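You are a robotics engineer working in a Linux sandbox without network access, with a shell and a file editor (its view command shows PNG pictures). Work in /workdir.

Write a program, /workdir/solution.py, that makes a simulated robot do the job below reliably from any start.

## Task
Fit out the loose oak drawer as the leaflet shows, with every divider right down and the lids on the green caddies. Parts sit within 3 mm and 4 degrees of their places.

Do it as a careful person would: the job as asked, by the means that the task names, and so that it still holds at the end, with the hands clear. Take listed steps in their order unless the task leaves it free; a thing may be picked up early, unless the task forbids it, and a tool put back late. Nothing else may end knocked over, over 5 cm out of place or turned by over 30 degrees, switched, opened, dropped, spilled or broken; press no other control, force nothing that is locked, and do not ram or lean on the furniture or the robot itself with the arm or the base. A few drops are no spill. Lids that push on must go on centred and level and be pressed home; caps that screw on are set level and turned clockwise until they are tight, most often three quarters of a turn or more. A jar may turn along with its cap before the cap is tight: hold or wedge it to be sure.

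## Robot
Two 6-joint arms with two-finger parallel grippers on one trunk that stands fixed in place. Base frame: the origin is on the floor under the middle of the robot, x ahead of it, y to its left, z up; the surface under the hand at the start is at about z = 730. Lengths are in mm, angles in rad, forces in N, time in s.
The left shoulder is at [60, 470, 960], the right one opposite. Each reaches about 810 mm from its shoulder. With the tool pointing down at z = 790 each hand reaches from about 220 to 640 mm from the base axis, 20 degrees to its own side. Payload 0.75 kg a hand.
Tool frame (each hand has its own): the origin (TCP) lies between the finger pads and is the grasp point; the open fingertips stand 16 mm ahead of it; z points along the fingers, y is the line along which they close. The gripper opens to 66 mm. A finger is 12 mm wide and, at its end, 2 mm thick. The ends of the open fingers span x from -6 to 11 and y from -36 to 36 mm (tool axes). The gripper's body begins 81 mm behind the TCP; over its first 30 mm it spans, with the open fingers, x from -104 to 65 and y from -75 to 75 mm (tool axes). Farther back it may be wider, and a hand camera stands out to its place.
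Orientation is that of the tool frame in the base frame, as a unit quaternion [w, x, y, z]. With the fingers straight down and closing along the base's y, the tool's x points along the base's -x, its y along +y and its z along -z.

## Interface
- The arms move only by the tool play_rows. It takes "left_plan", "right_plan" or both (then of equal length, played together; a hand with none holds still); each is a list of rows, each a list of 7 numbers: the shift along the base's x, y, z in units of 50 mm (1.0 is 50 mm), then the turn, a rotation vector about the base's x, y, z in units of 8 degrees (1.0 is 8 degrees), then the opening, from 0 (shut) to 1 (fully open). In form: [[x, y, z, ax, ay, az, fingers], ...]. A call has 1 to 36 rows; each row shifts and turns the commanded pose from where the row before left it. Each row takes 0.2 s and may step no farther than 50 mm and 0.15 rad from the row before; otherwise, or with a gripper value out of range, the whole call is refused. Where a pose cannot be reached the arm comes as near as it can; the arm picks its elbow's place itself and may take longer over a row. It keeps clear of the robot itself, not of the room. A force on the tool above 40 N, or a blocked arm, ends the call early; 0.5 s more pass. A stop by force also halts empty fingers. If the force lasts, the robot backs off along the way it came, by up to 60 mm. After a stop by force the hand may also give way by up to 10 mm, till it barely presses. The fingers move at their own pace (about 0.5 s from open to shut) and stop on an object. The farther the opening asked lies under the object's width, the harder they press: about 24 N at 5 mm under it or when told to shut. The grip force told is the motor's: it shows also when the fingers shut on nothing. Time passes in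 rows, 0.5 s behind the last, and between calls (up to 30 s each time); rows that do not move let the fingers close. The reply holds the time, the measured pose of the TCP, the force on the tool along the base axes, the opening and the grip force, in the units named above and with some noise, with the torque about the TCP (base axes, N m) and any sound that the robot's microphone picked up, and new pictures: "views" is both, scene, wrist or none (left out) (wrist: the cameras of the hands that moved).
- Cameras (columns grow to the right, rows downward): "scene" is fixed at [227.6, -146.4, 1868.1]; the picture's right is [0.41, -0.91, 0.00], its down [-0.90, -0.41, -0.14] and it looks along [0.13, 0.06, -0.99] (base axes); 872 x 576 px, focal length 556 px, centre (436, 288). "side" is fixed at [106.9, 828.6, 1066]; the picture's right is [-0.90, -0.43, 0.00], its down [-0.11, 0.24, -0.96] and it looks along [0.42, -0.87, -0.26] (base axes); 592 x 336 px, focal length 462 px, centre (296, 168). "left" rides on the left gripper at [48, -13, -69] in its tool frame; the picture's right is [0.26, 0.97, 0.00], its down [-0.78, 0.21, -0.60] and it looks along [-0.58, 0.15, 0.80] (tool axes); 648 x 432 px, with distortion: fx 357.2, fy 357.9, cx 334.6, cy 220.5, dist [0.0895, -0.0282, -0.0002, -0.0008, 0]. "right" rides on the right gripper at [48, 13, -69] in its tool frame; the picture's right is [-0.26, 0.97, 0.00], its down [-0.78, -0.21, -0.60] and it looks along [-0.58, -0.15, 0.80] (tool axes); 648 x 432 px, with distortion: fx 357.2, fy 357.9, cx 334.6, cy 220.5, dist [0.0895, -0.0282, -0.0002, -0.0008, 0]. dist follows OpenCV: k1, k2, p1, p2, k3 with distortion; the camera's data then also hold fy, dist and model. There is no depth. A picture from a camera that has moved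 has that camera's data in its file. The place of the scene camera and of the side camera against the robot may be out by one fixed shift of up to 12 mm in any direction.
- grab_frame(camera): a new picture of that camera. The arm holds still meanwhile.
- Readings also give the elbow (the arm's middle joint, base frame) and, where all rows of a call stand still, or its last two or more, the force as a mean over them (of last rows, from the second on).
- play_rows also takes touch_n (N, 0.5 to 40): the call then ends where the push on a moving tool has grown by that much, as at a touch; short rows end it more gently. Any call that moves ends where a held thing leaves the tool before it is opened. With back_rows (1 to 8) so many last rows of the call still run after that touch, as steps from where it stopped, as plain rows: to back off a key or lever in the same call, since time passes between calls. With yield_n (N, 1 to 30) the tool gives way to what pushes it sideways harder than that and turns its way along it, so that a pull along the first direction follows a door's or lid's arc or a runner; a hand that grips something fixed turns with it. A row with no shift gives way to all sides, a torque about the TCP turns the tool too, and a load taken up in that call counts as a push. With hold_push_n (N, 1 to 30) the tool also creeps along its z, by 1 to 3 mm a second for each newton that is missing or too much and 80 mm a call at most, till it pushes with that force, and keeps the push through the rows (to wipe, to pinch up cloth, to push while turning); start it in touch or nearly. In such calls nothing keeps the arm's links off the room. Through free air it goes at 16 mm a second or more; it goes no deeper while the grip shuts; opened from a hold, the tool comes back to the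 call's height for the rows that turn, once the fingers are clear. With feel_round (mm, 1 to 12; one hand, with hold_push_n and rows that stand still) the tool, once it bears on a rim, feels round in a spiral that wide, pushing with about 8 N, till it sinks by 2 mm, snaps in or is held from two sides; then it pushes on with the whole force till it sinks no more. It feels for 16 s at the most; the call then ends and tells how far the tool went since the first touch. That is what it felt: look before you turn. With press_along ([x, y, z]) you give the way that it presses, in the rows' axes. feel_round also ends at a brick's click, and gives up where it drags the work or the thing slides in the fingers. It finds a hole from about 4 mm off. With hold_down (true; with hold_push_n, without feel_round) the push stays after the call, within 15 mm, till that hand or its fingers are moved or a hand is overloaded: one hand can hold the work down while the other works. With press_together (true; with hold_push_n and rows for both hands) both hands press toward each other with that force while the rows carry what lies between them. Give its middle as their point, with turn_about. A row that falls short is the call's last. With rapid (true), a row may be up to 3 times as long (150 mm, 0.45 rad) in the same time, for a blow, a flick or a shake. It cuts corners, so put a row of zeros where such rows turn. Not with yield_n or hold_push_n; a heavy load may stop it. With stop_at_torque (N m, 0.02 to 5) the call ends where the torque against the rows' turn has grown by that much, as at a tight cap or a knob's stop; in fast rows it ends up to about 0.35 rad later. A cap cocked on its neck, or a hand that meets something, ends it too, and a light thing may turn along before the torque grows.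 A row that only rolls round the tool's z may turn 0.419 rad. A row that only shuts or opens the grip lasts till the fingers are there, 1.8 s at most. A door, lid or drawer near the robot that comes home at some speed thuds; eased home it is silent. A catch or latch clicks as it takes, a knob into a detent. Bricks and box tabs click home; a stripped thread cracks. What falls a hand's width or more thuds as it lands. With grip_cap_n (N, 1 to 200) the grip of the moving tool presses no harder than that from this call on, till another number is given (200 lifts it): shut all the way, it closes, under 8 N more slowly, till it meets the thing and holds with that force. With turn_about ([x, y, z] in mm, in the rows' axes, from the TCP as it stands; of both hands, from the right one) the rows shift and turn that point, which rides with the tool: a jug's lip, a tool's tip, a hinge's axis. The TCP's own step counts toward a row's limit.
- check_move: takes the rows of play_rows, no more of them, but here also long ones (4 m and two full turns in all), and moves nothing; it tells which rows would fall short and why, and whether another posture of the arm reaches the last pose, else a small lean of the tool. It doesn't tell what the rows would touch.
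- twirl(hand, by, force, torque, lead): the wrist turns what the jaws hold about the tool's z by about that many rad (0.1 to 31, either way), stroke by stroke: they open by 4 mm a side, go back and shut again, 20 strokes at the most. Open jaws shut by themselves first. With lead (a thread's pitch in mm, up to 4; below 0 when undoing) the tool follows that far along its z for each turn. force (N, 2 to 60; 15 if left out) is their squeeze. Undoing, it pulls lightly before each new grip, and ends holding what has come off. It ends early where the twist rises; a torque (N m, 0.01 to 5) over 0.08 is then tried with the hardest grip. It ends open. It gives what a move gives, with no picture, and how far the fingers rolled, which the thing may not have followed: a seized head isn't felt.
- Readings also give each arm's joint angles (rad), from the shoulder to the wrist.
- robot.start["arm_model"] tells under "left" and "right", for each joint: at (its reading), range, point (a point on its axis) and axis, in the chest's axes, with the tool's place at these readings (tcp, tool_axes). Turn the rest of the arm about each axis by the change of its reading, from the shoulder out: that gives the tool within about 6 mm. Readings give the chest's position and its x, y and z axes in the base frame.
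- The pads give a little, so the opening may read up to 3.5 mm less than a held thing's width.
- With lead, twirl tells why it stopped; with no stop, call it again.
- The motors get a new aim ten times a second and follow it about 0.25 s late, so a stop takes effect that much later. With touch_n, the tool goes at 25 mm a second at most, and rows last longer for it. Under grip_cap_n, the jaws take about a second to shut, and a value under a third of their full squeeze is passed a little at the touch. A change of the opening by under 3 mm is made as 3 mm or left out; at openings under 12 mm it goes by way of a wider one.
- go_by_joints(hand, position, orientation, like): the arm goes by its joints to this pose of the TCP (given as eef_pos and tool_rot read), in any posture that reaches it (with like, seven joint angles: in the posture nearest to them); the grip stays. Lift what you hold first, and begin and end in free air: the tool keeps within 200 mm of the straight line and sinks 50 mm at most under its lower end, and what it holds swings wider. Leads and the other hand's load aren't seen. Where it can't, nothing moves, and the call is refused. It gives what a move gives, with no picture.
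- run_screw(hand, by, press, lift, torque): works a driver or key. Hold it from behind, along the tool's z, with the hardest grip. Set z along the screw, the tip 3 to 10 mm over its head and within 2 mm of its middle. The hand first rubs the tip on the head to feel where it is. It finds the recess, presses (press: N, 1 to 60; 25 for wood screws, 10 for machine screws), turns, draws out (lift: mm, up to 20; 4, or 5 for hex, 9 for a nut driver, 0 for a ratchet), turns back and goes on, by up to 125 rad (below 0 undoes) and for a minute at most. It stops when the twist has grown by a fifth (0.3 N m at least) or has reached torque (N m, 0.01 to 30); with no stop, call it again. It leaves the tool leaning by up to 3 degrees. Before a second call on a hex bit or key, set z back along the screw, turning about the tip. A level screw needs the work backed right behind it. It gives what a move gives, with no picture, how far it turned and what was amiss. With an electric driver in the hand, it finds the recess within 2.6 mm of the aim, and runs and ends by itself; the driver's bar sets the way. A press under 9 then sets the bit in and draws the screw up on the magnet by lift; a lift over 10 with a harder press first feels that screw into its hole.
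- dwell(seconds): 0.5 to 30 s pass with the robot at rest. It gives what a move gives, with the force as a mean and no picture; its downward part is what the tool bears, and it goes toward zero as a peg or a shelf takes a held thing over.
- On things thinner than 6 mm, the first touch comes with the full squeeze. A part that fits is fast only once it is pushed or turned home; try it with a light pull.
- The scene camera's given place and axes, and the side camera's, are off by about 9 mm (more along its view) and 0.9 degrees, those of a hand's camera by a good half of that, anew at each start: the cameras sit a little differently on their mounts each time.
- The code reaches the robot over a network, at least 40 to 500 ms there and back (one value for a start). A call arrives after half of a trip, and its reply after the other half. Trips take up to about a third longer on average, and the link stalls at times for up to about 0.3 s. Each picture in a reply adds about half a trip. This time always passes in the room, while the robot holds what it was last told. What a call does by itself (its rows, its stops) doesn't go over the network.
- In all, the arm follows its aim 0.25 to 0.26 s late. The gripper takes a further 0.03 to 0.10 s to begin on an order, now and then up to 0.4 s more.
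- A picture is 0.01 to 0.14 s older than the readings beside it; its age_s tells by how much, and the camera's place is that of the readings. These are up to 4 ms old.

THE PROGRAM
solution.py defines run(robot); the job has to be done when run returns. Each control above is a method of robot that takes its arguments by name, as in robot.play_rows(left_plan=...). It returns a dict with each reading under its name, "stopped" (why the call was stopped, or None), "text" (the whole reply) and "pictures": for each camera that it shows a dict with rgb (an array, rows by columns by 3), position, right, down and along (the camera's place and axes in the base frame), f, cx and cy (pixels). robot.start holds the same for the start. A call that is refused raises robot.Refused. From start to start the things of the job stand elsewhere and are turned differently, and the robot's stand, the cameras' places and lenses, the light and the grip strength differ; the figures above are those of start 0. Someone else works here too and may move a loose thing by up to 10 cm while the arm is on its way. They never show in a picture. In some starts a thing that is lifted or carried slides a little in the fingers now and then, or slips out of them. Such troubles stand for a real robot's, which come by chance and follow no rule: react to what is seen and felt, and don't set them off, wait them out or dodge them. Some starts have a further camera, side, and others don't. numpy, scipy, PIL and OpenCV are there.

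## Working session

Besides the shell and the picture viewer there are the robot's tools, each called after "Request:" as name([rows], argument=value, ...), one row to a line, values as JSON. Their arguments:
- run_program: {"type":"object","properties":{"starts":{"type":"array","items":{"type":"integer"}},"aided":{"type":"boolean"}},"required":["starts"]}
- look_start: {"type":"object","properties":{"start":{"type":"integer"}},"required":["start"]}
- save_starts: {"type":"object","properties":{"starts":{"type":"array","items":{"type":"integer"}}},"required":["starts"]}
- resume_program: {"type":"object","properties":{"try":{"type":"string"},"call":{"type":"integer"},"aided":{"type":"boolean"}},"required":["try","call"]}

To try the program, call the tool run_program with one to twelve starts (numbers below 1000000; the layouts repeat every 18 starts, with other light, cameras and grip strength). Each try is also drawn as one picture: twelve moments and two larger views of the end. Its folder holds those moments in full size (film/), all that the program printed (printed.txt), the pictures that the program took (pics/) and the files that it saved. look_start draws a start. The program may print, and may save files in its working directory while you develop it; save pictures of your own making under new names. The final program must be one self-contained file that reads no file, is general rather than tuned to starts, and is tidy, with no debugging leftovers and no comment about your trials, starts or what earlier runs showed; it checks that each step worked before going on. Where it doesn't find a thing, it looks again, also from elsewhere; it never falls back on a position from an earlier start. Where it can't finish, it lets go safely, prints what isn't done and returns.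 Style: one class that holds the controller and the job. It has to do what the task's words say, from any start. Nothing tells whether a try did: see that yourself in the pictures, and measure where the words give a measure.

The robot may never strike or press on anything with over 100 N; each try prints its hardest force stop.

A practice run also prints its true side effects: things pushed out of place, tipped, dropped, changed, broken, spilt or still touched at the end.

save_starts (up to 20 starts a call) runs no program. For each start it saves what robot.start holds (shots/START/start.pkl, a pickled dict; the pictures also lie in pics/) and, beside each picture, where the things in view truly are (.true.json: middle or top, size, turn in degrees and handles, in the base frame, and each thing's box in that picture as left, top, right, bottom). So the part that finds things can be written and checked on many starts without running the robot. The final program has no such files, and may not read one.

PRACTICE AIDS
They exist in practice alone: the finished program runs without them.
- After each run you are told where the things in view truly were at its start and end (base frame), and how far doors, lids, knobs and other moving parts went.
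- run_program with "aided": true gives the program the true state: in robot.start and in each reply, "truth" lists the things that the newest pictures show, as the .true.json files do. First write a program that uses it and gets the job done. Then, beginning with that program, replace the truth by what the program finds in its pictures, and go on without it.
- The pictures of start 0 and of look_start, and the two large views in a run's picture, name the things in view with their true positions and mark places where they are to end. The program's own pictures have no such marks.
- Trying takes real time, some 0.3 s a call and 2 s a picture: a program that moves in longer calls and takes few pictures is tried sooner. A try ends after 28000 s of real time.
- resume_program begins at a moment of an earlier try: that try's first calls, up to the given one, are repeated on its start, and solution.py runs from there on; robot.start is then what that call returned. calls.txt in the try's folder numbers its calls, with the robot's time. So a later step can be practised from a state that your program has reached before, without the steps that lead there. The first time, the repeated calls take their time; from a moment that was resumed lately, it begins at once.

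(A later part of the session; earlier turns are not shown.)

```bash
cd /workdir && cat src/25_arm.py src/30_vision.py
```

```text
# ---------------------------------------------------------------- the arm

SIDE = {"left": -1, "right": 1}
OTHER = {"left": "right", "right": "left"}
DOWN = turn(Y, 180)      # fingers straight down, closing along the base's y
FULL_OPENING, TIP = 66.0, 16.0
UPPER_ARM, FOREARM, HAND = np.array([60.0, 0, 300]), 300.0, 199.7
LONGEST = 588.0          # the greatest distance from shoulder to wrist that is used; the arm is straight at 606
JOINT_RANGE = np.array([[-2.9, -1.7, 0.1, -2.85, 0.25, -2.85], [2.9, 1.16, 2.9, 2.85, 2.1, 2.85]])


def shoulder(hand):
    return np.array([60.0, -470.0 * SIDE[hand], 960.0])


def links(hand, joints):
    """The frames of the six joints, then that of the tool."""
    angles = np.degrees(joints) * [SIDE[hand], 1, 1, SIDE[hand], 1, SIDE[hand]]
    frames = [pose(shoulder(hand))]
    for shift, axis, angle in zip((0 * Z, 0 * Z, UPPER_ARM, FOREARM * Z, 0 * Z, 0 * Z), (Z, Y, Y, Z, Y, Z), angles):
        frames.append(frames[-1] @ pose(shift) @ turn(axis, angle))
    return frames[1:] + [frames[-1] @ pose(HAND * Z)]


def joints_for(hand, tool):
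    """Joint angles for a tool pose, with the elbow up."""
    upper, lean = np.linalg.norm(UPPER_ARM), np.arctan2(UPPER_ARM[0], UPPER_ARM[2])
    span = tool[:3, 3] - HAND * tool[:3, 2] - shoulder(hand)
    bend = np.arccos(np.clip((span @ span - upper ** 2 - FOREARM ** 2) / (2 * upper * FOREARM), -1, 1))
    swing = np.arctan2(span[1], span[0])
    lift = np.arctan2(np.hypot(*span[:2]), span[2]) - np.arctan2(FOREARM * np.sin(bend), upper + FOREARM * np.cos(bend))
    rest = (turn(Z, np.degrees(swing)) @ turn(Y, np.degrees(lift + bend)))[:3, :3].T @ tool[:3, :3]
    roll, pitch, twist = np.arctan2(rest[1, 2], rest[0, 2]), np.arccos(rest[2, 2]), np.arctan2(rest[2, 1], -rest[2, 0])
    return np.array([swing * SIDE[hand], lift - lean, bend + lean, roll * SIDE[hand], pitch, twist * SIDE[hand]])


def make_arm(hand, reading, mount):
    """All that is known of one arm.

    `errors` are what the readings get wrong: six joint angles, the shoulder's place and the camera's mount.
    A joint trails its `aim` by `sag`, and by `play` more in the direction that it last moved."""
    joints = joints_for(hand, reading)
    error_sizes = np.r_[0.025, 0.025, 0.03, 0.05, 0.05, 0.04, 20, 20, 8, 7, 7, 7, np.radians([1, 1, 1])]
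    return Record(hand=hand, mount=mount, joints=joints, goal=joints, aim=joints, opening=FULL_OPENING,
                  errors=np.zeros(15), error_doubt=np.diag(error_sizes ** 2), looks=0,
                  sag=np.zeros(6), play=np.array([3.5, 22, 7, 4, 4, 4.5]) / 1e3,
                  lag_doubt=np.array([np.diag([0.015, size]) ** 2 for size in (0.002, 0.008, 0.004, 0.003, 0.003, 0.002)]),
                  held=None, grasp=None, grip=None, lens=None)


def tool_at(arm, joints, errors=None):
    """Where the tool truly is at these readings."""
    errors = arm.errors if errors is None else errors
    return pose(errors[6:9]) @ links(arm.hand, joints + errors[:6])[-1]


def camera_at(arm, tool, errors=None):
    return tool @ moved(arm.mount, (arm.errors if errors is None else errors)[9:])


def sensitivity(arm):
    """How the hand's camera moves with each of the arm's errors."""
    cameras = [camera_at(arm, tool_at(arm, arm.joints, errors), errors)
               for errors in arm.errors + 1e-5 * np.eye(16, 15)]
    return np.array([offset(camera, cameras[-1]) for camera in cameras[:-1]]).T / 1e-5


def readings_for(arm, tool):
    """The joint readings that put the tool there, or as near to there as the arm can safely stretch."""
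    *level, up = span(arm, tool)
    excess = np.hypot(*level) - np.sqrt(max((LONGEST + 4) ** 2 - up ** 2, 0))
    shift = arm.errors[6:9] + unit(np.r_[level, 0]) * max(excess, 0)
    return joints_for(arm.hand, pose(-shift) @ tool) - arm.errors[:6]


def span(arm, tool):
    """From the shoulder to the wrist."""
    return tool[:3, 3] - HAND * tool[:3, 2] - shoulder(arm.hand) - arm.errors[6:9]


def strain(arm, tool):
    """How awkward a tool pose is for the arm; infinite where it is out of reach."""
    length = np.linalg.norm(span(arm, tool))
    if not 230 < length < LONGEST or tool[2, 2] > 0.15:
        return np.inf
    joints = readings_for(arm, tool)
    margin = np.minimum(joints - JOINT_RANGE[0], JOINT_RANGE[1] - joints)[3:].min()
    if (np.clip(joints, *JOINT_RANGE) != joints).any():
        return np.inf
    return (max(length - 530, 0) / 45) ** 2 + (max(0.3 - margin, 0) / 0.25) ** 2


def raised(tool, height):
    """The tool pose, lifted if it is under a height."""
    return pose(Z * max(height - tool[2, 3], 0)) @ tool


# ---------------------------------------------------------------- the room that a hand needs

# Cross-sections of a finger, from the tip back: z, then from and to in x, and in y outward from its pad.
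FINGER = np.array([[TIP, -3, 7, 0, 2], [-20, -19, 21, 3, 17], [-44, -25, 27, 5, 25], [-70, -19, 19, 7, 25]])
PALM = np.array([corners(limits) for limits in ((-32, 34, -76, 76, -106, -70), (30, 68, -26, 26, -88, -64),
                                                (-106, -25, -24, 24, -134, -88), (-36, 36, -36, 36, -225, -100))])
PALM_POINTS = skin(PALM, 16)
FOREARM_BOX = corners((-45, 45, -45, 45, -45, FOREARM + 45))


def finger_sections(depths):
    return np.array([np.interp(-np.asarray(depths, float), -FINGER[:, 0], column) for column in FINGER.T]).T


FINGER_POINTS = np.concatenate([block(np.linspace(x0, x1, 3 + int((x1 - x0) / 14)), (y0, y1), [z]) for z, x0, x1, y0, y1
                                in finger_sections([16, 12, 8, 3, -2, -8, -14, -20, -28, -36, -44, -53, -62])])


def hand_points(opening):
    """Points on the hand's surface, in tool axes."""
    finger = FINGER_POINTS + Y * opening / 2
    return np.r_[finger, finger * [1, -1, 1], PALM_POINTS]


def hand_obstacle(tool, opening):
    """The hand as a thing for the other one to keep clear of."""
    sections = finger_sections([16, 10, 4, -4, -12, -20, -32, -44, -70])
    boxes = [corners((min(a[1], b[1]), max(a[2], b[2]), -b[4] - opening / 2, b[4] + opening / 2, b[0], a[0]))
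             for a, b in zip(sections, sections[1:])]
    return obstacle(np.r_[boxes, PALM], tool)


def obstacle(boxes, where):
    return Record(pose=where, shape=Record(solids=boxes, boxes=boxes, materials=np.full(len(boxes), UNKNOWN),
                                           bounds=np.array([boxes[:, 0].min(0), boxes[:, 1].max(0)])))


def forearm_frame(arm, tool):
    return pose(arm.errors[6:9]) @ links(arm.hand, readings_for(arm, tool) + arm.errors[:6])[2]


def arm_hulls(arm, tool, opening):
    """Point sets in the base frame whose convex hulls cover the arm."""
    finger = np.concatenate([block((x0, x1), (y0, y1), [z]) for z, x0, x1, y0, y1 in FINGER]) + Y * opening / 2
    hulls = [place(tool, hull) for hull in (finger, finger * [1, -1, 1], *(block(*box.T) for box in PALM))]
    forearm = place(forearm_frame(arm, tool), block(*FOREARM_BOX.T))
    return hulls + [forearm, np.r_[forearm[::2], shoulder(arm.hand) + block(*[(-55, 55)] * 3)]]


def clearance(points, things, enough=30.0):
    """The least distance from the points to the things, up to `enough`."""
    for thing in things:
        local = place(inverse(thing.pose), points)
        local = local[((local > thing.shape.bounds[0] - enough) & (local < thing.shape.bounds[1] + enough)).all(1)]
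        if len(local):
            gaps = np.maximum(thing.shape.solids[:, None, 0] - local, local - thing.shape.solids[:, None, 1])
            enough = min(enough, np.sqrt((np.maximum(gaps, 0) ** 2).sum(2).min()))
            if enough == 0:
                break
    return enough

# ---------------------------------------------------------------- pictures

def make_view(picture):
    """A picture with its camera; `free` marks the pixels that the robot itself does not cover."""
    left, _, right = np.linalg.svd(np.array([picture["right"], picture["down"], picture["along"]]).T)
    rgb = np.asarray(picture["rgb"])
    return Record(pose=pose(picture["position"], left @ right), rgb=rgb,
                  image=cv2.GaussianBlur(rgb.astype(np.float32), (0, 0), 0.6),
                  focal=np.array([picture["f"], picture.get("fy", picture["f"])]),
                  centre=np.array([picture["cx"], picture["cy"]]) - 0.5,
                  dist=np.array(picture.get("dist", np.zeros(5)), float),
                  free=np.ones(rgb.shape[:2], bool), gain=np.ones(3))


def project(view, points, camera=None):
    """Pixels of points; what lies behind the camera or far beside it lands outside the picture."""
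    camera = view.pose if camera is None else camera
    local = (points - camera[..., None, :3, 3]) @ camera[..., :3, :3]
    flat = np.clip(local[..., :2] / np.maximum(local[..., 2:], 1e-3), -30, 30)
    square = np.minimum((flat * flat).sum(-1, keepdims=True), 2.0)
    return flat * (1 + view.dist[0] * square + view.dist[1] * square ** 2) * view.focal + view.centre


def sight_lines(view, pixels):
    """Unit directions of pixels, in base axes."""
    bent = flat = (pixels - view.centre) / view.focal
    for _ in range(4):
        square = (flat * flat).sum(-1, keepdims=True)
        flat = bent / (1 + view.dist[0] * square + view.dist[1] * square ** 2)
    return unit(np.concatenate([flat, np.ones_like(flat[..., :1])], -1)) @ view.pose[:3, :3].T


def lookup(table, pixels, outside=0):
    """Entries of a table of the picture's size at the nearest pixels."""
    column, row = np.moveaxis(np.rint(pixels).astype(int), -1, 0)
    inside = (column >= 0) & (column < table.shape[1]) & (row >= 0) & (row < table.shape[0])
    values = table[row * inside, column * inside]
    values[~inside] = outside
    return values


def edge_samples(view, thing, world, spacing):
    """Points on the thing's edges that the view shows: places, directions, and the colour step to expect."""
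    eye, edges = view.pose[:3, 3], place(thing.pose, thing.shape.edges)
    spans = edges[:, 1] - edges[:, 0]
    length = np.linalg.norm(np.cross(spans, unit(edges.mean(1) - eye)), axis=1)
    pixels = length * view.focal[0] / np.linalg.norm(edges.mean(1) - eye, axis=1)
    counts = np.minimum(np.where(pixels > 3, np.ceil(pixels / spacing), 0), 80).astype(int)
    which = np.repeat(np.arange(len(edges)), counts)
    share = (np.arange(len(which)) - np.repeat(np.cumsum(counts) - counts, counts) + 0.5) / counts[which]
    points, along = edges[which, 0] + spans[which] * share[:, None], unit(spans[which])
    keep = lookup(view.free, project(view, points))
    points, along = points[keep], along[keep]
    distance = np.linalg.norm(points - eye, axis=1)
    keep = cast(world, eye, unit(points - eye))[0] > distance - 0.2
    points, along, distance = points[keep], along[keep], distance[keep]
    across = unit(np.cross(along, points - eye)) * (1.3 * distance / view.focal[0])[:, None]
    _, material, up = cast(world, eye, unit(np.r_[points - across, points + across] - eye))
    colours = (shade(material, up) * view.gain).reshape(2, -1, 3)
    step = (colours[1] - colours[0]) * (material.reshape(2, -1) != UNKNOWN).all(0)[:, None]
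    return Record(points=place(inverse(thing.pose), points), along=along @ thing.pose[:3, :3],
                  across=across @ thing.pose[:3, :3], step=step)


def match_edges(view, thing, samples, reach):
    """Looks across each edge sample for the edge in the picture, up to `reach` pixels off."""
    points = place(thing.pose, samples.points)
    pixels = project(view, points)
    tangent = unit(project(view, place(thing.pose, samples.points + samples.along)) - pixels)
    normal = tangent[:, ::-1] * [-1, 1]
    side = project(view, place(thing.pose, samples.points + samples.across)) - pixels
    normal *= np.sign((side * normal).sum(1))[:, None]
    stops = np.arange(-np.ceil(reach) - 1, np.ceil(reach) + 1.1, 0.5)
    line = pixels[:, None] + stops[:, None] * normal[:, None]
    profile = sum(cv2.remap(view.image, (line + shift * tangent[:, None]).astype(np.float32), None,
                            cv2.INTER_CUBIC, borderMode=cv2.BORDER_REPLICATE) for shift in (-1.5, 0, 1.5)) / 3
    slope = profile[:, 2:] - profile[:, :-2]
    contrast = np.linalg.norm(samples.step, axis=1)
    signed = contrast > 25
    response = np.where(signed[:, None], (slope * unit(samples.step)[:, None]).sum(2),
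                        0.6 * np.linalg.norm(slope, axis=2))
    middle, stops = response[:, 1:-1], stops[2:-2]
    peak = (middle >= response[:, :-2]) & (middle > response[:, 2:]) & (middle > 2.5)
    peak &= lookup(view.free, line[:, 2:-2])
    score = peak * np.sqrt(np.abs(middle)) * np.exp(-(stops / (reach + 0.5)) ** 2)
    best, rows = score.argmax(1), np.arange(len(points))
    before, top, after = (response[rows, best + k] for k in range(3))
    error = stops[best] + 0.25 * (before - after) / np.minimum(before - 2 * top + after, -1e-6)
    weight = (score.max(1) > 0) * np.minimum(top / 14, 1) * np.where(signed, 1, 0.6 if reach < 3.5 else 0.2)
    depth = (points - view.pose[:3, 3]) @ view.pose[:3, 2]
    lever = normal @ view.pose[:3, :2].T
    lever -= ((points - view.pose[:3, 3]) * lever).sum(1, keepdims=True) / depth[:, None] * view.pose[:3, 2]
    return Record(points=points, error=np.where(weight > 0, error, 9), weight=weight, contrast=contrast,
                  lever=lever * (view.focal[0] / depth)[:, None])


def fit(views, things, world, doubts, reaches, spacing=6):
    """Moves cameras and things until the things' edges lie on the edges in the pictures.

    `doubts` pairs each camera or thing that may move with the covariance of its present pose. Each of
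    them gets the covariance of the result; each view and thing gets the number of edge samples that
    were `seen` and the share of them that `agree` with the pictures."""
    slot = {id(item): slice(6 * k, 6 * k + 6) for k, (item, _) in enumerate(doubts)}
    origins = [item.pose for item, _ in doubts]
    prior = block_diag(np.zeros((0, 0)), *[np.linalg.inv(doubt) for _, doubt in doubts])
    for round_, reach in enumerate(reaches):
        if round_ % 2 == 0:
            pairs = [(view, thing, edge_samples(view, thing, world, spacing)) for view in views for thing in things]
            pairs = [pair for pair in pairs if len(pair[2].points)]
        rows, errors, weights = [np.zeros((0, len(prior)))], [[]], [[]]
        for item in views + things:
            item.seen, item.agree = 0.0, 0.0
        for view, thing, samples in pairs:
            match = match_edges(view, thing, samples, reach)
            levers = np.zeros((len(match.error), len(prior)))
            for item, sign in ((thing, 1), (view, -1)):
                if id(item) in slot:
                    arm = match.points - item.pose[:3, 3]
                    levers[:, slot[id(item)]] = sign * np.c_[match.lever, np.cross(arm, match.lever)]
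            rows.append(levers)
            errors.append(match.error)
            weights.append(match.weight)
            clear = match.contrast > 35
            for item in (view, thing):
                item.seen += clear.sum()
                item.agree += (clear * (np.abs(match.error) < 1.2) * np.minimum(2 * match.weight, 1)).sum()
        rows, errors, weights = np.concatenate(rows), np.concatenate(errors), np.concatenate(weights)
        drift = np.concatenate([offset(item.pose, origin) for (item, _), origin in zip(doubts, origins)] + [[]])
        step, normal = np.zeros(len(prior)), prior
        for width in (0.6, 0.4, 0.3, 0.25):
            trust = weights / (1 + ((errors - rows @ step) / (width * reach)) ** 2) ** 2 / max(2, reach)
            normal = (rows.T * trust) @ rows + prior
            step = np.linalg.solve(normal, rows.T @ (trust * errors) - prior @ drift)
        for item, _ in doubts:
            item.pose = moved(item.pose, step[slot[id(item)]])
    covariance = np.linalg.inv(normal)
    for item, _ in doubts:
        item.covariance = covariance[slot[id(item)], slot[id(item)]]
    for item in views + things:
        item.agree /= max(item.seen, 1)


def cover(view, hulls, margin):
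    """Takes convex bodies out of the view's free pixels."""
    mask = np.zeros(view.free.shape, np.uint8)
    for hull in hulls:
        depth = (hull - view.pose[:3, 3]) @ view.pose[:3, 2] - 6
        front, back = depth > 0, depth <= 0
        share = (depth[front, None] / (depth[front, None] - depth[back]))[..., None]
        cuts = hull[front, None] * (1 - share) + hull[back] * share
        if front.any():
            pixels = project(view, np.r_[hull[front], cuts.reshape(-1, 3)])
            cv2.fillConvexPoly(mask, cv2.convexHull(pixels.astype(np.int32)), 1)
    view.free &= cv2.dilate(mask, np.ones((2 * margin + 1,) * 2, np.uint8)) == 0


def render(view, world, pixels):
    """The colours that the known things would give these pixels, where these are and their material."""
    directions = sight_lines(view, pixels)
    reach, material, up = cast(world, view.pose[:3, 3], directions)
    return shade(material, up), view.pose[:3, 3] + directions * np.minimum(reach, 5e3)[:, None], material


def pixel_grid(view, pitch):
    pixels = np.stack(np.meshgrid(*[np.arange(pitch // 2, n, pitch) for n in view.free.shape[::-1]]), -1)
    return pixels.reshape(-1, 2).astype(float)


def tone(colours):
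    """Two hues and a brightness, each scaled by how much it varies over one surface."""
    red, green, blue = np.moveaxis(np.log(colours + np.float32(12)), -1, 0)
    return np.stack([(red - green) / 0.08, (green - blue) / 0.09, (red + green) / 0.55], -1)


def balance(view, world):
    """Finds the camera's gain in each colour from the known surfaces in the view."""
    pixels = pixel_grid(view, 10)
    pixels = pixels[lookup(view.free, pixels)]
    colours, _, material = render(view, world, pixels)
    seen = lookup(view.image, pixels)
    usable = (material != UNKNOWN) & (seen.max(1) < 250)
    if usable.sum() > 30:
        ratio = np.log((seen[usable] + 4) / (colours[usable] + 4))
        view.gain = np.exp(np.median(ratio[:, 1]) + np.median(ratio - ratio[:, 1:2], axis=0))


def aim(view, world, degrees):
    """Turns a badly known camera until the known surfaces have the colours that the picture shows there."""
    pixels = pixel_grid(view, 12)
    colours, points, material = render(view, world, pixels)
    expected, points = tone(colours[material != UNKNOWN]), points[material != UNKNOWN]
    picture = tone(cv2.GaussianBlur(view.image, (0, 0), 1.5))
    for width, count in ((degrees, 13), (degrees / 4, 7)):
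        angles = np.radians(np.linspace(-width, width, count))
        turns = Rotation.from_rotvec(block(angles, angles, angles[::2])).as_matrix()
        cameras = np.tile(view.pose, (len(turns), 1, 1))
        cameras[:, :3, :3] = view.pose[:3, :3] @ turns
        spots = project(view, points, cameras)
        shown = lookup(view.free, spots)[..., None]
        gap = lookup(picture, spots) - expected
        gap -= (gap * shown).sum(1, keepdims=True) / np.maximum(shown.sum(1, keepdims=True), 1)
        cost = (np.minimum((gap * gap).sum(2, keepdims=True), 9) * shown).sum((1, 2))
        view.pose = cameras[np.argmin((cost + 900) / (shown.sum((1, 2)) + 100))]
```

```bash
cd /workdir && cat src/35_planning.py
```

```text
# ---------------------------------------------------------------- grasps and routes

HAND_OVER_COST = 2.5


def grasps_on(shape):
    """The ways to pinch a part: the tool's pose in the part's frame, the width between the pads and a cost."""
    is_divider, is_lid = shape.kind.endswith("divider"), shape.kind == "lid"
    holds = [(shape.solids[0], np.eye(4), 18 if is_divider else 12, 4.0 * is_lid)]
    if shape.kind == "short divider":
        holds += [(shape.solids[0], np.eye(4), 12, 0.5), (shape.solids[0], np.eye(4), 8, 3)]
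    if is_lid:
        holds += [(shape.solids[-1], turn(Z, angle), 13, angle / 150) for angle in (0, 45)]
    grasps = []
    for (box, twist, depth, base_cost), (across, down, along), sign in itertools.product(
            holds, itertools.permutations(np.eye(3)), (-1, 1)):
        width, height, length = (box[1] - box[0]) @ np.c_[across, down, along]
        if width > 56 or (width < 20 and is_lid and sign * down[2] >= 0):
            continue
        room = int(length / 2 - 14) if length > 60 else 0
        if depth < 18 and is_divider and width > 10:
            continue
        depth = min(depth, height + 3 if is_lid and height < 6 else height - 1.5)
        for shift, lean, side in itertools.product(np.linspace(-room, room, 1 + 4 * (room > 0) + 2 * (room // 55)),
                                                   (0, -12, 12, -24, 24, -34, 34, -45, 45), (-1, 1)):
            sine, cosine = np.sin(np.radians(lean)), np.cos(np.radians(lean))
            approach = sign * down * cosine + along * sine
            pad = box.mean(0) + along * shift + sign * down * (depth - height / 2 - 4 * cosine - 5 * abs(sine))
            axes = np.c_[np.cross(side * across, approach), side * across, approach]
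            tool = twist @ pose(pad - (TIP - 4) * approach - 2 * axes[:, 0], axes)
            patch = pad + block((-6, 0, 6), (-1, 1), [0]) @ [along, across * (width / 2 - 1), down]
            on_wood = ((patch[:, None] >= shape.boxes[:, 0]) & (patch[:, None] <= shape.boxes[:, 1])).all(2).any(1)
            itself = [make_thing(shape, np.eye(4))]
            if (on_wood.all() or not is_divider) and clearance(place(tool, PALM_POINTS), itself) > 7 and (
                    clearance(place(tool, hand_points(width + 2)), itself) > 0.5 or twist[0, 1]):
                cost = base_cost + (shift / 90) ** 2 + (lean / 40) ** 2 + 1.5 * (is_divider and width > 10)
                grasps.append(Record(pose=tool, width=width, depth=depth, cost=cost,
                                     plain=lean in (0, -34, 34) and cost < 3.2 and depth > 11.5 + is_divider))
    return grasps


def stance_cost(arm, tool, opening, obstacles):
    """What it costs to have the hand there, coming from behind it or from above."""
    cost = strain(arm, tool)
    if cost == np.inf or tool[2, 2] > -0.6 or strain(arm, pose(20 * Z) @ tool) == np.inf:
        return np.inf
    room = clearance(place(tool, hand_points(opening)), obstacles, 6)
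    if room < 0.8:
        return np.inf
    behind = np.r_[place(tool, PALM_POINTS), place(tool @ pose(-30 * Z), hand_points(opening))]
    room_behind = clearance(behind, obstacles, 15)
    return np.inf if room_behind < 4 else cost + (1 - room / 6) ** 2 + 2 * (1 - room_behind / 15) ** 2


def askew(part, grasp, roll, yaw):
    """A grasp on a divider's faces with the hand turned off them, so that the closing fingers right the part.
    Gives the tool's pose in the part's frame and the room that the part takes between the pads."""
    mouth = pose((TIP - grasp.depth) * Z)
    tool = grasp.pose @ mouth @ turn(X, roll) @ turn(Z, yaw) @ inverse(mouth)
    points = place(inverse(tool), part.shape.skin)
    across = points[(np.abs(points[:, 0] - 2) < 7 + 0.45 * (TIP - points[:, 2])) & (points[:, 2] < TIP + 2), 1]
    return tool @ pose(Y * (across.min() + across.max()) / 2), np.ptp(across)


def ways_to_pick(arms, part, grasps, obstacles, rough=False):
    """For each hand and grasp that can take the part: the cost, the tool's pose on the part and the opening."""
    ways = {}
    for arm, (index, grasp) in itertools.product(arms.values(), enumerate(grasps)):
        nominal = part.pose @ grasp.pose
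        if nominal[2, 2] > -0.2 or np.linalg.norm(span(arm, nominal)) > LONGEST + 140 * rough:
            continue
        skews = itertools.product((0, -14, 14, -26, 26, -36, 36, -45, 45), (0, -20, 20, -40, 40))
        best = Record(cost=np.inf)
        for roll, yaw in skews if rough and grasp.width < 10 else [(0, 0)]:
            extra = grasp.cost / 2 + bool(roll or yaw) * (1.5 + (roll / 25) ** 2 + (yaw / 25) ** 2)
            if extra > best.cost or np.linalg.norm(span(arm, nominal @ turn(X, roll) @ turn(Z, yaw))) > LONGEST + 10:
                continue
            tool, width = askew(part, grasp, roll, yaw) if roll or yaw else (grasp.pose, grasp.width)
            for spare, risk in ((22, 0), (9, 0.7)):
                opening = min(width + spare, FULL_OPENING)
                cost = stance_cost(arm, part.pose @ tool, opening, obstacles) + extra + risk
                if cost < best.cost:
                    best = ways[arm.hand, index] = Record(cost=cost, tool=tool, opening=opening)
    return ways


def ways_to_put(arms, grasps, targets, obstacles):
    """For each hand and grasp that can bring the part to one of the target poses: the cost and that target."""
    ways = {}
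    for arm, (index, grasp), target in itertools.product(arms.values(), enumerate(grasps), targets):
        cost = stance_cost(arm, target.pose @ grasp.pose, grasp.width + 8, obstacles) + grasp.cost
        if cost < ways.get((arm.hand, index), Record(cost=np.inf)).cost:
            ways[arm.hand, index] = Record(cost=cost, target=target)
    return ways


def fit_together(given, taken):
    """Whether two hands have room to hold a part by these two grasps at once."""
    if given.pose[:3, 2] @ taken.pose[:3, 2] > 0.75 and np.linalg.norm(given.pose[:3, 3] - taken.pose[:3, 3]) < 70:
        return False
    return clearance(place(taken.pose, hand_points(taken.width + 16)), [hand_obstacle(given.pose, given.width + 16)], 9) == 9


def meeting(giver, given, taker, taken):
    """The pose in which a part can pass from one grasp to another, or None."""
    wrists = {arm.hand: place(grasp, -HAND * Z) for arm, grasp in ((giver, given), (taker, taken))}
    left = unit(wrists["left"] - wrists["right"])
    up = -given[:3, 2] - taken[:3, 2] + 0.05 * given[:3, 0]
    up = unit(up - left * (left @ up))
    level = inverse(pose((given[:3, 3] + taken[:3, 3]) / 2, np.c_[np.cross(left, up), left, up]))
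    best, least = None, np.inf
    for ahead, yaw, pitch in itertools.product((330, 390), (0, -25, 25), (0, -25)):
        where = pose([ahead, 0, BOARD_TOP + 215]) @ turn(Z, yaw) @ turn(Y, pitch) @ level
        cost = (abs(yaw) + abs(pitch)) / 100
        for (arm, grasp), back in itertools.product(((giver, given), (taker, taken)), (0, 55)):
            cost += strain(arm, where @ grasp @ pose(-back * Z)) if cost < least else 0
        if cost < least:
            best, least = where, cost
    return best


def find_route(arms, grasps, starts, ends):
    """The cheapest series of holds (hand, grasp) that leads from a start to an end by hand-overs, and its cost."""
    def rest(hold):
        return ends[hold].cost if hold in ends else HAND_OVER_COST + cheapest[hold[0]]

    cheapest = {hand: min([way.cost + HAND_OVER_COST * (hold[0] == hand) for hold, way in ends.items()] + [np.inf])
                for hand in arms}
    queue = sorted((way.cost + rest(hold), way.cost, (hold,)) for hold, way in starts.items())
    reached, tries = set(), 0
    while queue and ends and tries < 8000:
        total, cost, route = heapq.heappop(queue)
        hand, index = route[-1]
        if route[-1] in reached:
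            continue
        if len(route) > 1:
            tries += 1
            giver, given, taken = arms[route[-2][0]], grasps[route[-2][1]], grasps[index]
            if not fit_together(given, taken) or meeting(giver, given.pose, arms[hand], taken.pose) is None:
                continue
        if route[-1] in ends:
            return route, total
        reached.add(route[-1])
        for hold in itertools.product([OTHER[hand]], range(len(grasps))):
            if hold in ends or grasps[hold[1]].plain and len(route) < 3:
                onward = cost + HAND_OVER_COST + (0 if hold in ends else grasps[hold[1]].cost / 2)
                heapq.heappush(queue, (onward + rest(hold), onward, route + (hold,)))
    return None, np.inf
```

```bash
cd /workdir && cat src/50_job.py
```

```text
# ---------------------------------------------------------------- the controller and the job

class Trouble(Exception):
    """A step did not go as planned; the things have to be looked for anew."""


class DrawerFitter:
    """Moves the two arms, keeps a model of the bench from the pictures, and fits out the drawer."""

    def __init__(self, robot):
        self.robot, self.reply = robot, robot.start
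        self.arms = {}
        for hand in SIDE:
            lens = make_view(robot.start["pictures"][hand])
            self.arms[hand] = make_arm(hand, self.reading(hand), inverse(self.reading(hand)) @ lens.pose)
            self.arms[hand].lens = lens
        self.scene = self.board = self.drawer = None
        self.parts = []
        self.grasps = {kind: grasps_on(SHAPES[kind]) for kind in {kind for step in STEPS for kind, _ in step}}
        self.drawn = np.eye(4)

    # ------------------------------------------------------------ moving

    def reading(self, hand):
        w, *xyz = self.reply[hand + "_tool_rot"]
        return pose(self.reply[hand + "_eef_pos"], Rotation.from_quat([*xyz, w]).as_matrix())

    def sense(self, reply):
        self.reply = reply
        for arm in self.arms.values():
            arm.joints = joints_for(arm.hand, self.reading(arm.hand))
            if arm.held:
                arm.held.pose = self.tool(arm) @ arm.grip

    def tool(self, arm):
        return tool_at(arm, arm.joints)

    def width(self, arm):
        return self.reply[arm.hand + "_gripper_width"]

    def play(self, arm, rows):
        for first in range(0, len(rows), 36):
            plan = [[*map(float, row), arm.opening / FULL_OPENING] for row in rows[first:first + 36]]
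            self.sense(self.robot.play_rows(**{arm.hand + "_plan": plan}))
            if self.reply["stopped"]:
                arm.goal, arm.aim = arm.joints, arm.joints + arm.sag
                arm.lag_doubt[:, 0, 0] += 0.01 ** 2
                raise Trouble(f"the {arm.hand} arm was stopped: {self.reply['stopped']}")

    def drive(self, arm, path, pace=40.0, touching=False):
        """Leads the joints through a list of readings, at so many mm a row, allowing for their friction.

        While `touching` something the path goes on from the last goal, so that the push is kept."""
        begin = arm.joints
        at = arm.goal if touching else begin
        lag, aims, heading = arm.aim - at, [arm.aim], np.zeros(6)
        for joints in path:
            moving = np.abs(joints - at) > 0.0008
            heading = np.where(moving, np.sign(joints - at), heading)
            needed = np.where(moving, arm.sag + arm.play * heading, np.clip(lag, arm.sag - arm.play, arm.sag + arm.play))
            aims += [at + needed] * bool(np.abs(needed - lag).max() > 0.004) + [joints + needed]
            at, lag = joints, needed
        commands = [links(arm.hand, arm.aim)[-1]]
        for before, after in zip(aims, aims[1:]):
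            trace = [links(arm.hand, joints)[-1] for joints in np.linspace(before, after, 5)]
            steps = np.array([offset(b, a) for a, b in zip(trace, trace[1:])])
            size = 4 * max(np.linalg.norm(steps[:, :3], axis=1).max(), 330 * np.linalg.norm(steps[:, 3:], axis=1).max())
            count = int(size / pace) + 1
            commands += [links(arm.hand, joints)[-1] for joints in np.linspace(before, after, count + 1)[1:]]
        arm.goal, arm.aim = at, aims[-1]
        self.play(arm, [offset(b, a) / np.repeat([50, np.radians(8)], 3) for a, b in zip(commands, commands[1:])])
        if not touching:
            self.learn_lag(arm, heading, arm.joints - begin)

    def learn_lag(self, arm, heading, travelled):
        """Updates each joint's sag and play from where a free move has ended."""
        arm.lag_doubt += np.diag([0.03, 0.003]) ** 2 * np.linalg.norm(travelled) + np.diag([5e-4, 2e-4]) ** 2
        for joint in np.flatnonzero(heading):
            factors = np.array([1, heading[joint]])
            surprise = (arm.aim - arm.joints - arm.sag - arm.play * heading)[joint]
            if abs(travelled[joint]) > 0.001 or surprise * heading[joint] > 0:
                doubt = arm.lag_doubt[joint]
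                gain = doubt @ factors / (factors @ doubt @ factors + 0.002 ** 2)
                arm.sag[joint] += gain[0] * surprise
                arm.play[joint] = np.clip(arm.play[joint] + gain[1] * surprise, 0.001, 0.045)
                doubt -= np.outer(gain, factors @ doubt)

    def line(self, arm, start, end, pitch=25.0):
        """The readings along a straight move of the tool."""
        step = offset(end, start)
        count = int(max(np.linalg.norm(step[:3]), 200 * np.linalg.norm(step[3:])) / pitch) + 1
        return [readings_for(arm, moved(start, step * k / count)) for k in range(1, count + 1)]

    def move(self, arm, tool, pace=15.0):
        self.drive(arm, self.line(arm, self.tool(arm), tool), pace)

    def settle(self, arm, tool, tolerance=1.0, lever=60.0, tries=4):
        """Moves to a pose until points `lever` mm from the tool are within the tolerance."""
        for _ in range(tries):
            error = offset(tool, self.tool(arm))
            if max(np.linalg.norm(error[:3]), lever * np.linalg.norm(error[3:])) < tolerance:
                return
            self.move(arm, tool)

    def fingers(self, arm, opening):
        arm.opening = min(opening, FULL_OPENING)
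        self.play(arm, [np.zeros(6)] * 2)

    def surroundings(self, *but):
        """The known things, except some."""
        fixed = [make_thing(TABLE, self.board.pose), make_thing(BACKDROP, self.board.pose), self.board, self.drawer]
        return [thing for thing in fixed + self.parts if not any(thing is other for other in but)]

    def other_arm(self, arm):
        """The other arm as obstacles."""
        other = self.arms[OTHER[arm.hand]]
        tool = self.tool(other)
        return [hand_obstacle(tool, self.width(other)), obstacle(FOREARM_BOX[None], forearm_frame(other, tool))]

    def body_points(self, arm, opening):
        points = hand_points(opening)
        return np.r_[points, place(arm.grip, arm.held.shape.outline)] if arm.held else points

    def way_to(self, arm, end, opening):
        """A path of readings to a pose, over the things and past the other arm, and by how much it is too tight."""
        start, points = self.tool(arm), self.body_points(arm, opening)
        obstacles = self.surroundings(arm.held) + self.other_arm(arm)
        ends = [(tool[:3, 3], clearance(place(tool, points), obstacles)) for tool in (start, end)]
        best, least = None, np.inf
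        for back, height in itertools.product((0, 80), BOARD_TOP + np.array([0, 110, 150, 200, 260, 340])):
            stops = [start, *[raised(tool @ pose(-back * Z), height) for tool in (start, end)], end]
            first, last = readings_for(arm, stops[1]), readings_for(arm, stops[2])
            rise, fall = self.line(arm, *stops[:2]), self.line(arm, *stops[2:])
            lack = 0
            for joints in [*np.linspace(first, last, int(np.abs(last - first).max() / 0.07) + 2), *rise, *fall]:
                tool = tool_at(arm, joints)
                wanted = min(25, *[0.8 * room + 0.15 * np.linalg.norm(tool[:3, 3] - spot) for spot, room in ends])
                lack = max(lack, wanted - clearance(place(tool, points), obstacles, wanted))
                if lack >= least:
                    break
            if lack < least:
                best, least = rise + [last] + fall, lack
            if least < 1:
                break
        return best, least

    def travel(self, arm, tool, opening=None):
        """Takes the hand through free air to a pose."""
        opening = arm.opening if opening is None else opening
        widest = max(opening, self.width(arm))
        path, lack = self.way_to(arm, tool, widest)
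        other = self.arms[OTHER[arm.hand]]
        if lack > 8 and not other.held and not self.is_parked(other):
            self.park(other)
            path, lack = self.way_to(arm, tool, widest)
        arm.opening = opening
        self.drive(arm, path, 32 if arm.held else 42)

    def parking(self, arm):
        return pose([230, -600 * SIDE[arm.hand], 1040]) @ turn(Z, -40 * SIDE[arm.hand]) @ DOWN

    def is_parked(self, arm):
        return np.linalg.norm(offset(self.tool(arm), self.parking(arm))[:3]) < 60

    def park(self, arm):
        """Takes an arm out to its side, where it hides nothing from the scene camera."""
        if self.is_parked(arm):
            return
        if self.board is None:
            above = raised(self.tool(arm), 1020)
            self.drive(arm, self.line(arm, self.tool(arm), above) + [readings_for(arm, self.parking(arm))])
        else:
            self.drive(arm, self.way_to(arm, self.parking(arm), max(arm.opening, self.width(arm)))[0])

    # ------------------------------------------------------------ looking

    def mask_arms(self, view, own=None):
        """Takes the robot's arms out of a view's free pixels."""
        for arm in self.arms.values():
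            hulls = arm_hulls(arm, self.tool(arm), self.width(arm))
            cover(view, hulls[:2] if arm is own else hulls, 5 if arm.looks > 3 else 16)

    def hand_views(self, arms):
        """New views of these arms' cameras, placed by what is known of the arms' errors."""
        plans = {arm.hand + "_plan": [[0.0] * 6 + [arm.opening / FULL_OPENING]] for arm in arms}
        self.sense(self.robot.play_rows(**plans, views="wrist"))
        views = []
        for arm in arms:
            view = make_view(self.reply["pictures"][arm.hand])
            view.arm, view.levers = arm, sensitivity(arm)
            view.pose = view.expected = camera_at(arm, self.tool(arm))
            view.doubt = view.levers @ arm.error_doubt @ view.levers.T + spread(0.7, 0.13)
            self.mask_arms(view, arm)
            views.append(view)
        return views

    def calibrate(self, view):
        """Corrects an arm's errors by where its camera has turned out to be."""
        arm = view.arm
        gain = arm.error_doubt @ view.levers.T @ np.linalg.inv(view.doubt)
        change = gain @ offset(view.pose, view.expected)
        arm.errors = arm.errors + change
        arm.error_doubt += np.diag((0.08 * change) ** 2) - gain @ (view.doubt - view.covariance) @ gain.T
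        arm.error_doubt[:9, :9] += np.diag([0.0004] * 6 + [0.15] * 3) ** 2
        arm.looks += 1

    def look(self, arms, doubts=()):
        """Takes pictures with hand cameras and fits the cameras, the drawer and the things in doubt to them."""
        views = self.hand_views(arms)
        world = self.surroundings()
        doubts = [(self.drawer, spread((2, 2, 0.1), (0.04, 0.04, 0.6))), *doubts]
        things = [self.board] + [thing for thing, _ in doubts]
        before = [thing.pose for thing in things]
        unsure = max(np.sqrt(view.doubt[3:, 3:].trace()) for view in views)
        for view in views:
            if unsure > np.radians(1.5):
                aim(view, world, min(8.0, 2.5 * np.degrees(unsure)))
            balance(view, world)
        reaches = (16, 12, 9, 7) * bool(unsure > np.radians(0.6)) + (8, 6, 4, 3, 2, 1.5)
        fit(views, things, world, doubts + [(view, view.doubt) for view in views], reaches)
        for view in views:
            if view.agree > 0.6 and view.seen > 60:
                self.calibrate(view)
        for thing, old in zip(things, before):
            if thing.agree < 0.5:
                thing.pose = old
        self.carry_fitted()
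        return views

    def carry_fitted(self):
        """Lets the parts in the drawer follow it."""
        for part in self.parts:
            if part.seat is not None:
                part.pose = self.drawer.pose @ part.seat

    def viewpoint(self, arm, points, normals, distances=(190, 250, 320), yaws=range(0, 360, 20), leans=(0, -17, 17),
                  room=25.0):
        """The tool pose from which the hand's camera best shows points on surfaces with these normals."""
        lens = Record(**{**vars(arm.lens), "pose": camera_at(arm, np.eye(4)), "free": arm.lens.free.copy()})
        cover(lens, arm_hulls(arm, np.eye(4), FULL_OPENING)[:2], 12)
        lens.free[:15] = lens.free[-15:] = lens.free[:, :15] = lens.free[:, -15:] = False
        ahead = [lens.pose[:3, 3] + distance * sight_lines(lens, np.array([lens.centre[0], row]))
                 for distance in distances for row in (95, 190)]
        obstacles, body = self.surroundings() + self.other_arm(arm), hand_points(FULL_OPENING)
        solid = [thing for thing in obstacles if thing.shape is not BACKDROP]
        options = []
        for yaw, lean, spot in itertools.product(yaws, leans, ahead):
            tool = pose(points.mean(0)) @ turn(Z, yaw) @ DOWN @ turn(Y, lean) @ pose(-spot)
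            rays = place(tool, lens.pose[:3, 3]) - points
            length = np.linalg.norm(rays, axis=1)
            worth = np.sqrt(np.clip((rays * normals).sum(1) / length, 0, 0.7)) * 250 / (length + 80)
            worth *= lookup(lens.free, project(lens, place(inverse(tool), points)))
            if worth.any() and np.linalg.norm(span(arm, tool)) < LONGEST:
                cost = 0.03 * strain(arm, tool) + 0.015 * np.abs(readings_for(arm, tool) - arm.joints).sum()
                options.append((worth.mean() - cost, cost, worth, rays, tool))
        best, most = None, 0
        for bound, cost, worth, rays, tool in sorted(options, key=lambda option: -option[0]):
            if bound <= most:
                break
            if clearance(place(tool, body), obstacles, room) == room:
                shown = cast(solid, points[0] + rays[0], -unit(rays))[0] > np.linalg.norm(rays, axis=1) - 3
                if (worth * shown).mean() - cost > most:
                    best, most = tool, (worth * shown).mean() - cost
        return best

    def take_bearings(self):
        """Has each hand look at the bench from several sides, which tells the errors of its arm."""
        for arm in self.arms.values():
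            side = -SIDE[arm.hand]
            for along, yaw, lean in ((110, -20, 0), (290, 50, 0), (60, -90, 10), (200, -30, -25), (270, 0, 25),
                                     (150, -140, 0)):
                points = place(self.board.pose, block((-120, 0, 120), side * (along + np.array([-90, 0, 90])), [45]))
                tool = self.viewpoint(arm, points, Z, (280, 360), side * (yaw + np.array([-20, 0, 20])), [lean],
                                      70 if arm.looks < 2 else 40)
                if tool is not None:
                    self.travel(arm, tool, FULL_OPENING)
                    self.look([arm])
            self.park(arm)

    def check_hold(self, arm):
        """Makes sure that the hand still has its part."""
        if abs(self.width(arm) + 1.5 - arm.grasp.width) > 4.5:
            kind, arm.held = arm.held.kind, None
            raise Trouble(f"the {arm.hand} hand does not hold the {kind}")

    def doubt_in_hand(self, arm, size=1.0):
        """How a held part may lie off its known place between the pads."""
        doubt = spread((2.5, 1.5, 2.5), (2.5, 2.5, 2.5) if arm.held.kind == "lid" else (0.8, 2.5, 0.8))
        return carried(doubt * size ** 2, self.tool(arm) @ pose(10 * Z), arm.held.pose[:3, 3])

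    def measure_held(self, arm, size=1.0):
        """Looks at a held part with both hands' cameras, and learns how it lies in the hand."""
        self.look(list(self.arms.values()), [(arm.held, self.doubt_in_hand(arm, size))])
        arm.grip = inverse(self.tool(arm)) @ arm.held.pose
        return arm.held.agree > 0.55

    # ------------------------------------------------------------ taking and passing parts

    def approach(self, arm, thing, way, doubt):
        """Brings the hand behind its grasp on a thing, and looks at the thing from there."""
        behind = thing.pose @ way.tool @ pose(-62 * Z)
        obstacles = self.surroundings() + self.other_arm(arm)
        openings = [opening for opening in (FULL_OPENING, 48) if opening > way.opening
                    and clearance(place(behind, hand_points(opening)), obstacles) > 10]
        self.travel(arm, behind, max(openings + [way.opening]))
        if thing is self.drawer:
            self.look([arm])
        else:
            self.look([arm], [(thing, doubt)])
        if thing.agree < 0.5:
            raise Trouble(f"the {thing.kind} is not where it was")

    def pinch(self, arm, tool, opening):
        """Moves the fingers in along their length and shuts them."""
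        arm.opening = opening
        self.move(arm, tool @ pose(-40 * Z))
        self.settle(arm, tool @ pose(-26 * Z), 2.0, tries=3)
        for back in (12, 4, 0):
            self.move(arm, tool @ pose(-back * Z), 8)
        self.settle(arm, tool, 1.2, tries=2)
        self.fingers(arm, 0)

    def take(self, arm, part, grasp, way):
        """Picks up a part that rests somewhere."""
        self.approach(arm, part, way, spread((4, 4, 0.7), (0.7, 0.7, 2.5)))
        self.pinch(arm, part.pose @ way.tool, way.opening)
        arm.held, arm.grasp, arm.grip, part.seat = part, grasp, inverse(grasp.pose), None
        self.move(arm, pose(40 * Z) @ self.tool(arm), 8)
        self.check_hold(arm)

    def let_go(self, arm, back=45):
        """Opens the fingers a little and draws them off along their length."""
        self.drive(arm, [arm.joints])
        arm.held = None
        self.fingers(arm, arm.grasp.width + 8)
        self.move(arm, self.tool(arm) @ pose(-back * Z))

    def hand_over(self, giver, taker, grasp):
        """Passes the held part to the other hand, in the air."""
        part = giver.held
        where = meeting(giver, inverse(giver.grip), taker, grasp.pose)
        if where is None:
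            raise Trouble(f"the hands cannot meet at the {part.kind}")
        self.travel(giver, where @ inverse(giver.grip))
        self.check_hold(giver)
        way = Record(tool=grasp.pose, opening=min(grasp.width + 16, FULL_OPENING))
        self.approach(taker, part, way, self.doubt_in_hand(giver))
        giver.grip = inverse(self.tool(giver)) @ part.pose
        self.pinch(taker, part.pose @ grasp.pose, way.opening)
        taker.held, taker.grasp, taker.grip = part, grasp, inverse(grasp.pose)
        self.check_hold(taker)
        self.let_go(giver, 60)
        self.check_hold(taker)

    # ------------------------------------------------------------ putting parts in

    def watch(self, arm, points):
        """Brings the free hand to where its camera shows these points."""
        observer = self.arms[OTHER[arm.hand]]
        tool = self.viewpoint(observer, points, Z)
        if tool is not None:
            self.travel(observer, tool, FULL_OPENING)

    def hover(self, arm, seat, rise):
        """Holds the part over its place, under the eye of the other hand."""
        def tool(height):
            return self.drawer.pose @ pose(height * Z) @ seat @ inverse(arm.grip)

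        self.travel(arm, tool(rise + 25))
        self.check_hold(arm)
        self.move(arm, tool(rise + 12))
        low, high = arm.held.shape.solids[0]
        ends = block((low[0], high[0]), (low[1], high[1]), (low[2], high[2]))
        self.watch(arm, place(arm.held.pose, ends))
        self.measure_held(arm)
        self.settle(arm, tool(rise + 7), 1.5, high[0], 2)

    def lead_in(self, arm, seat, end, side, roll):
        """A function that gives the tool's pose for the held divider's lowest corner at an offset from where that
        corner is when the divider is level with the drawer's rim; the divider rolls and pitches about the corner."""
        corner = pose(arm.held.shape.solids[0][1] * [end, side, -1])
        entry = self.drawer.pose @ pose((RIM - FLOOR) * Z) @ seat @ corner

        def tool(along, across, depth, rolled=0.0, pitch=0.0):
            return (entry @ pose([end * along, side * across, -depth]) @ turn(Y, end * pitch)
                    @ turn(X, -side * roll * rolled) @ inverse(corner) @ inverse(arm.grip))
        return tool

    def push_through(self, arm, tools, pace=5.0):
        """Leads the tool through poses that may lie beyond what it touches."""
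        path, start = [], tool_at(arm, arm.goal)
        for tool in tools:
            path += self.line(arm, start, tool, 14)
            start = tool
        self.drive(arm, path, pace, touching=True)
```

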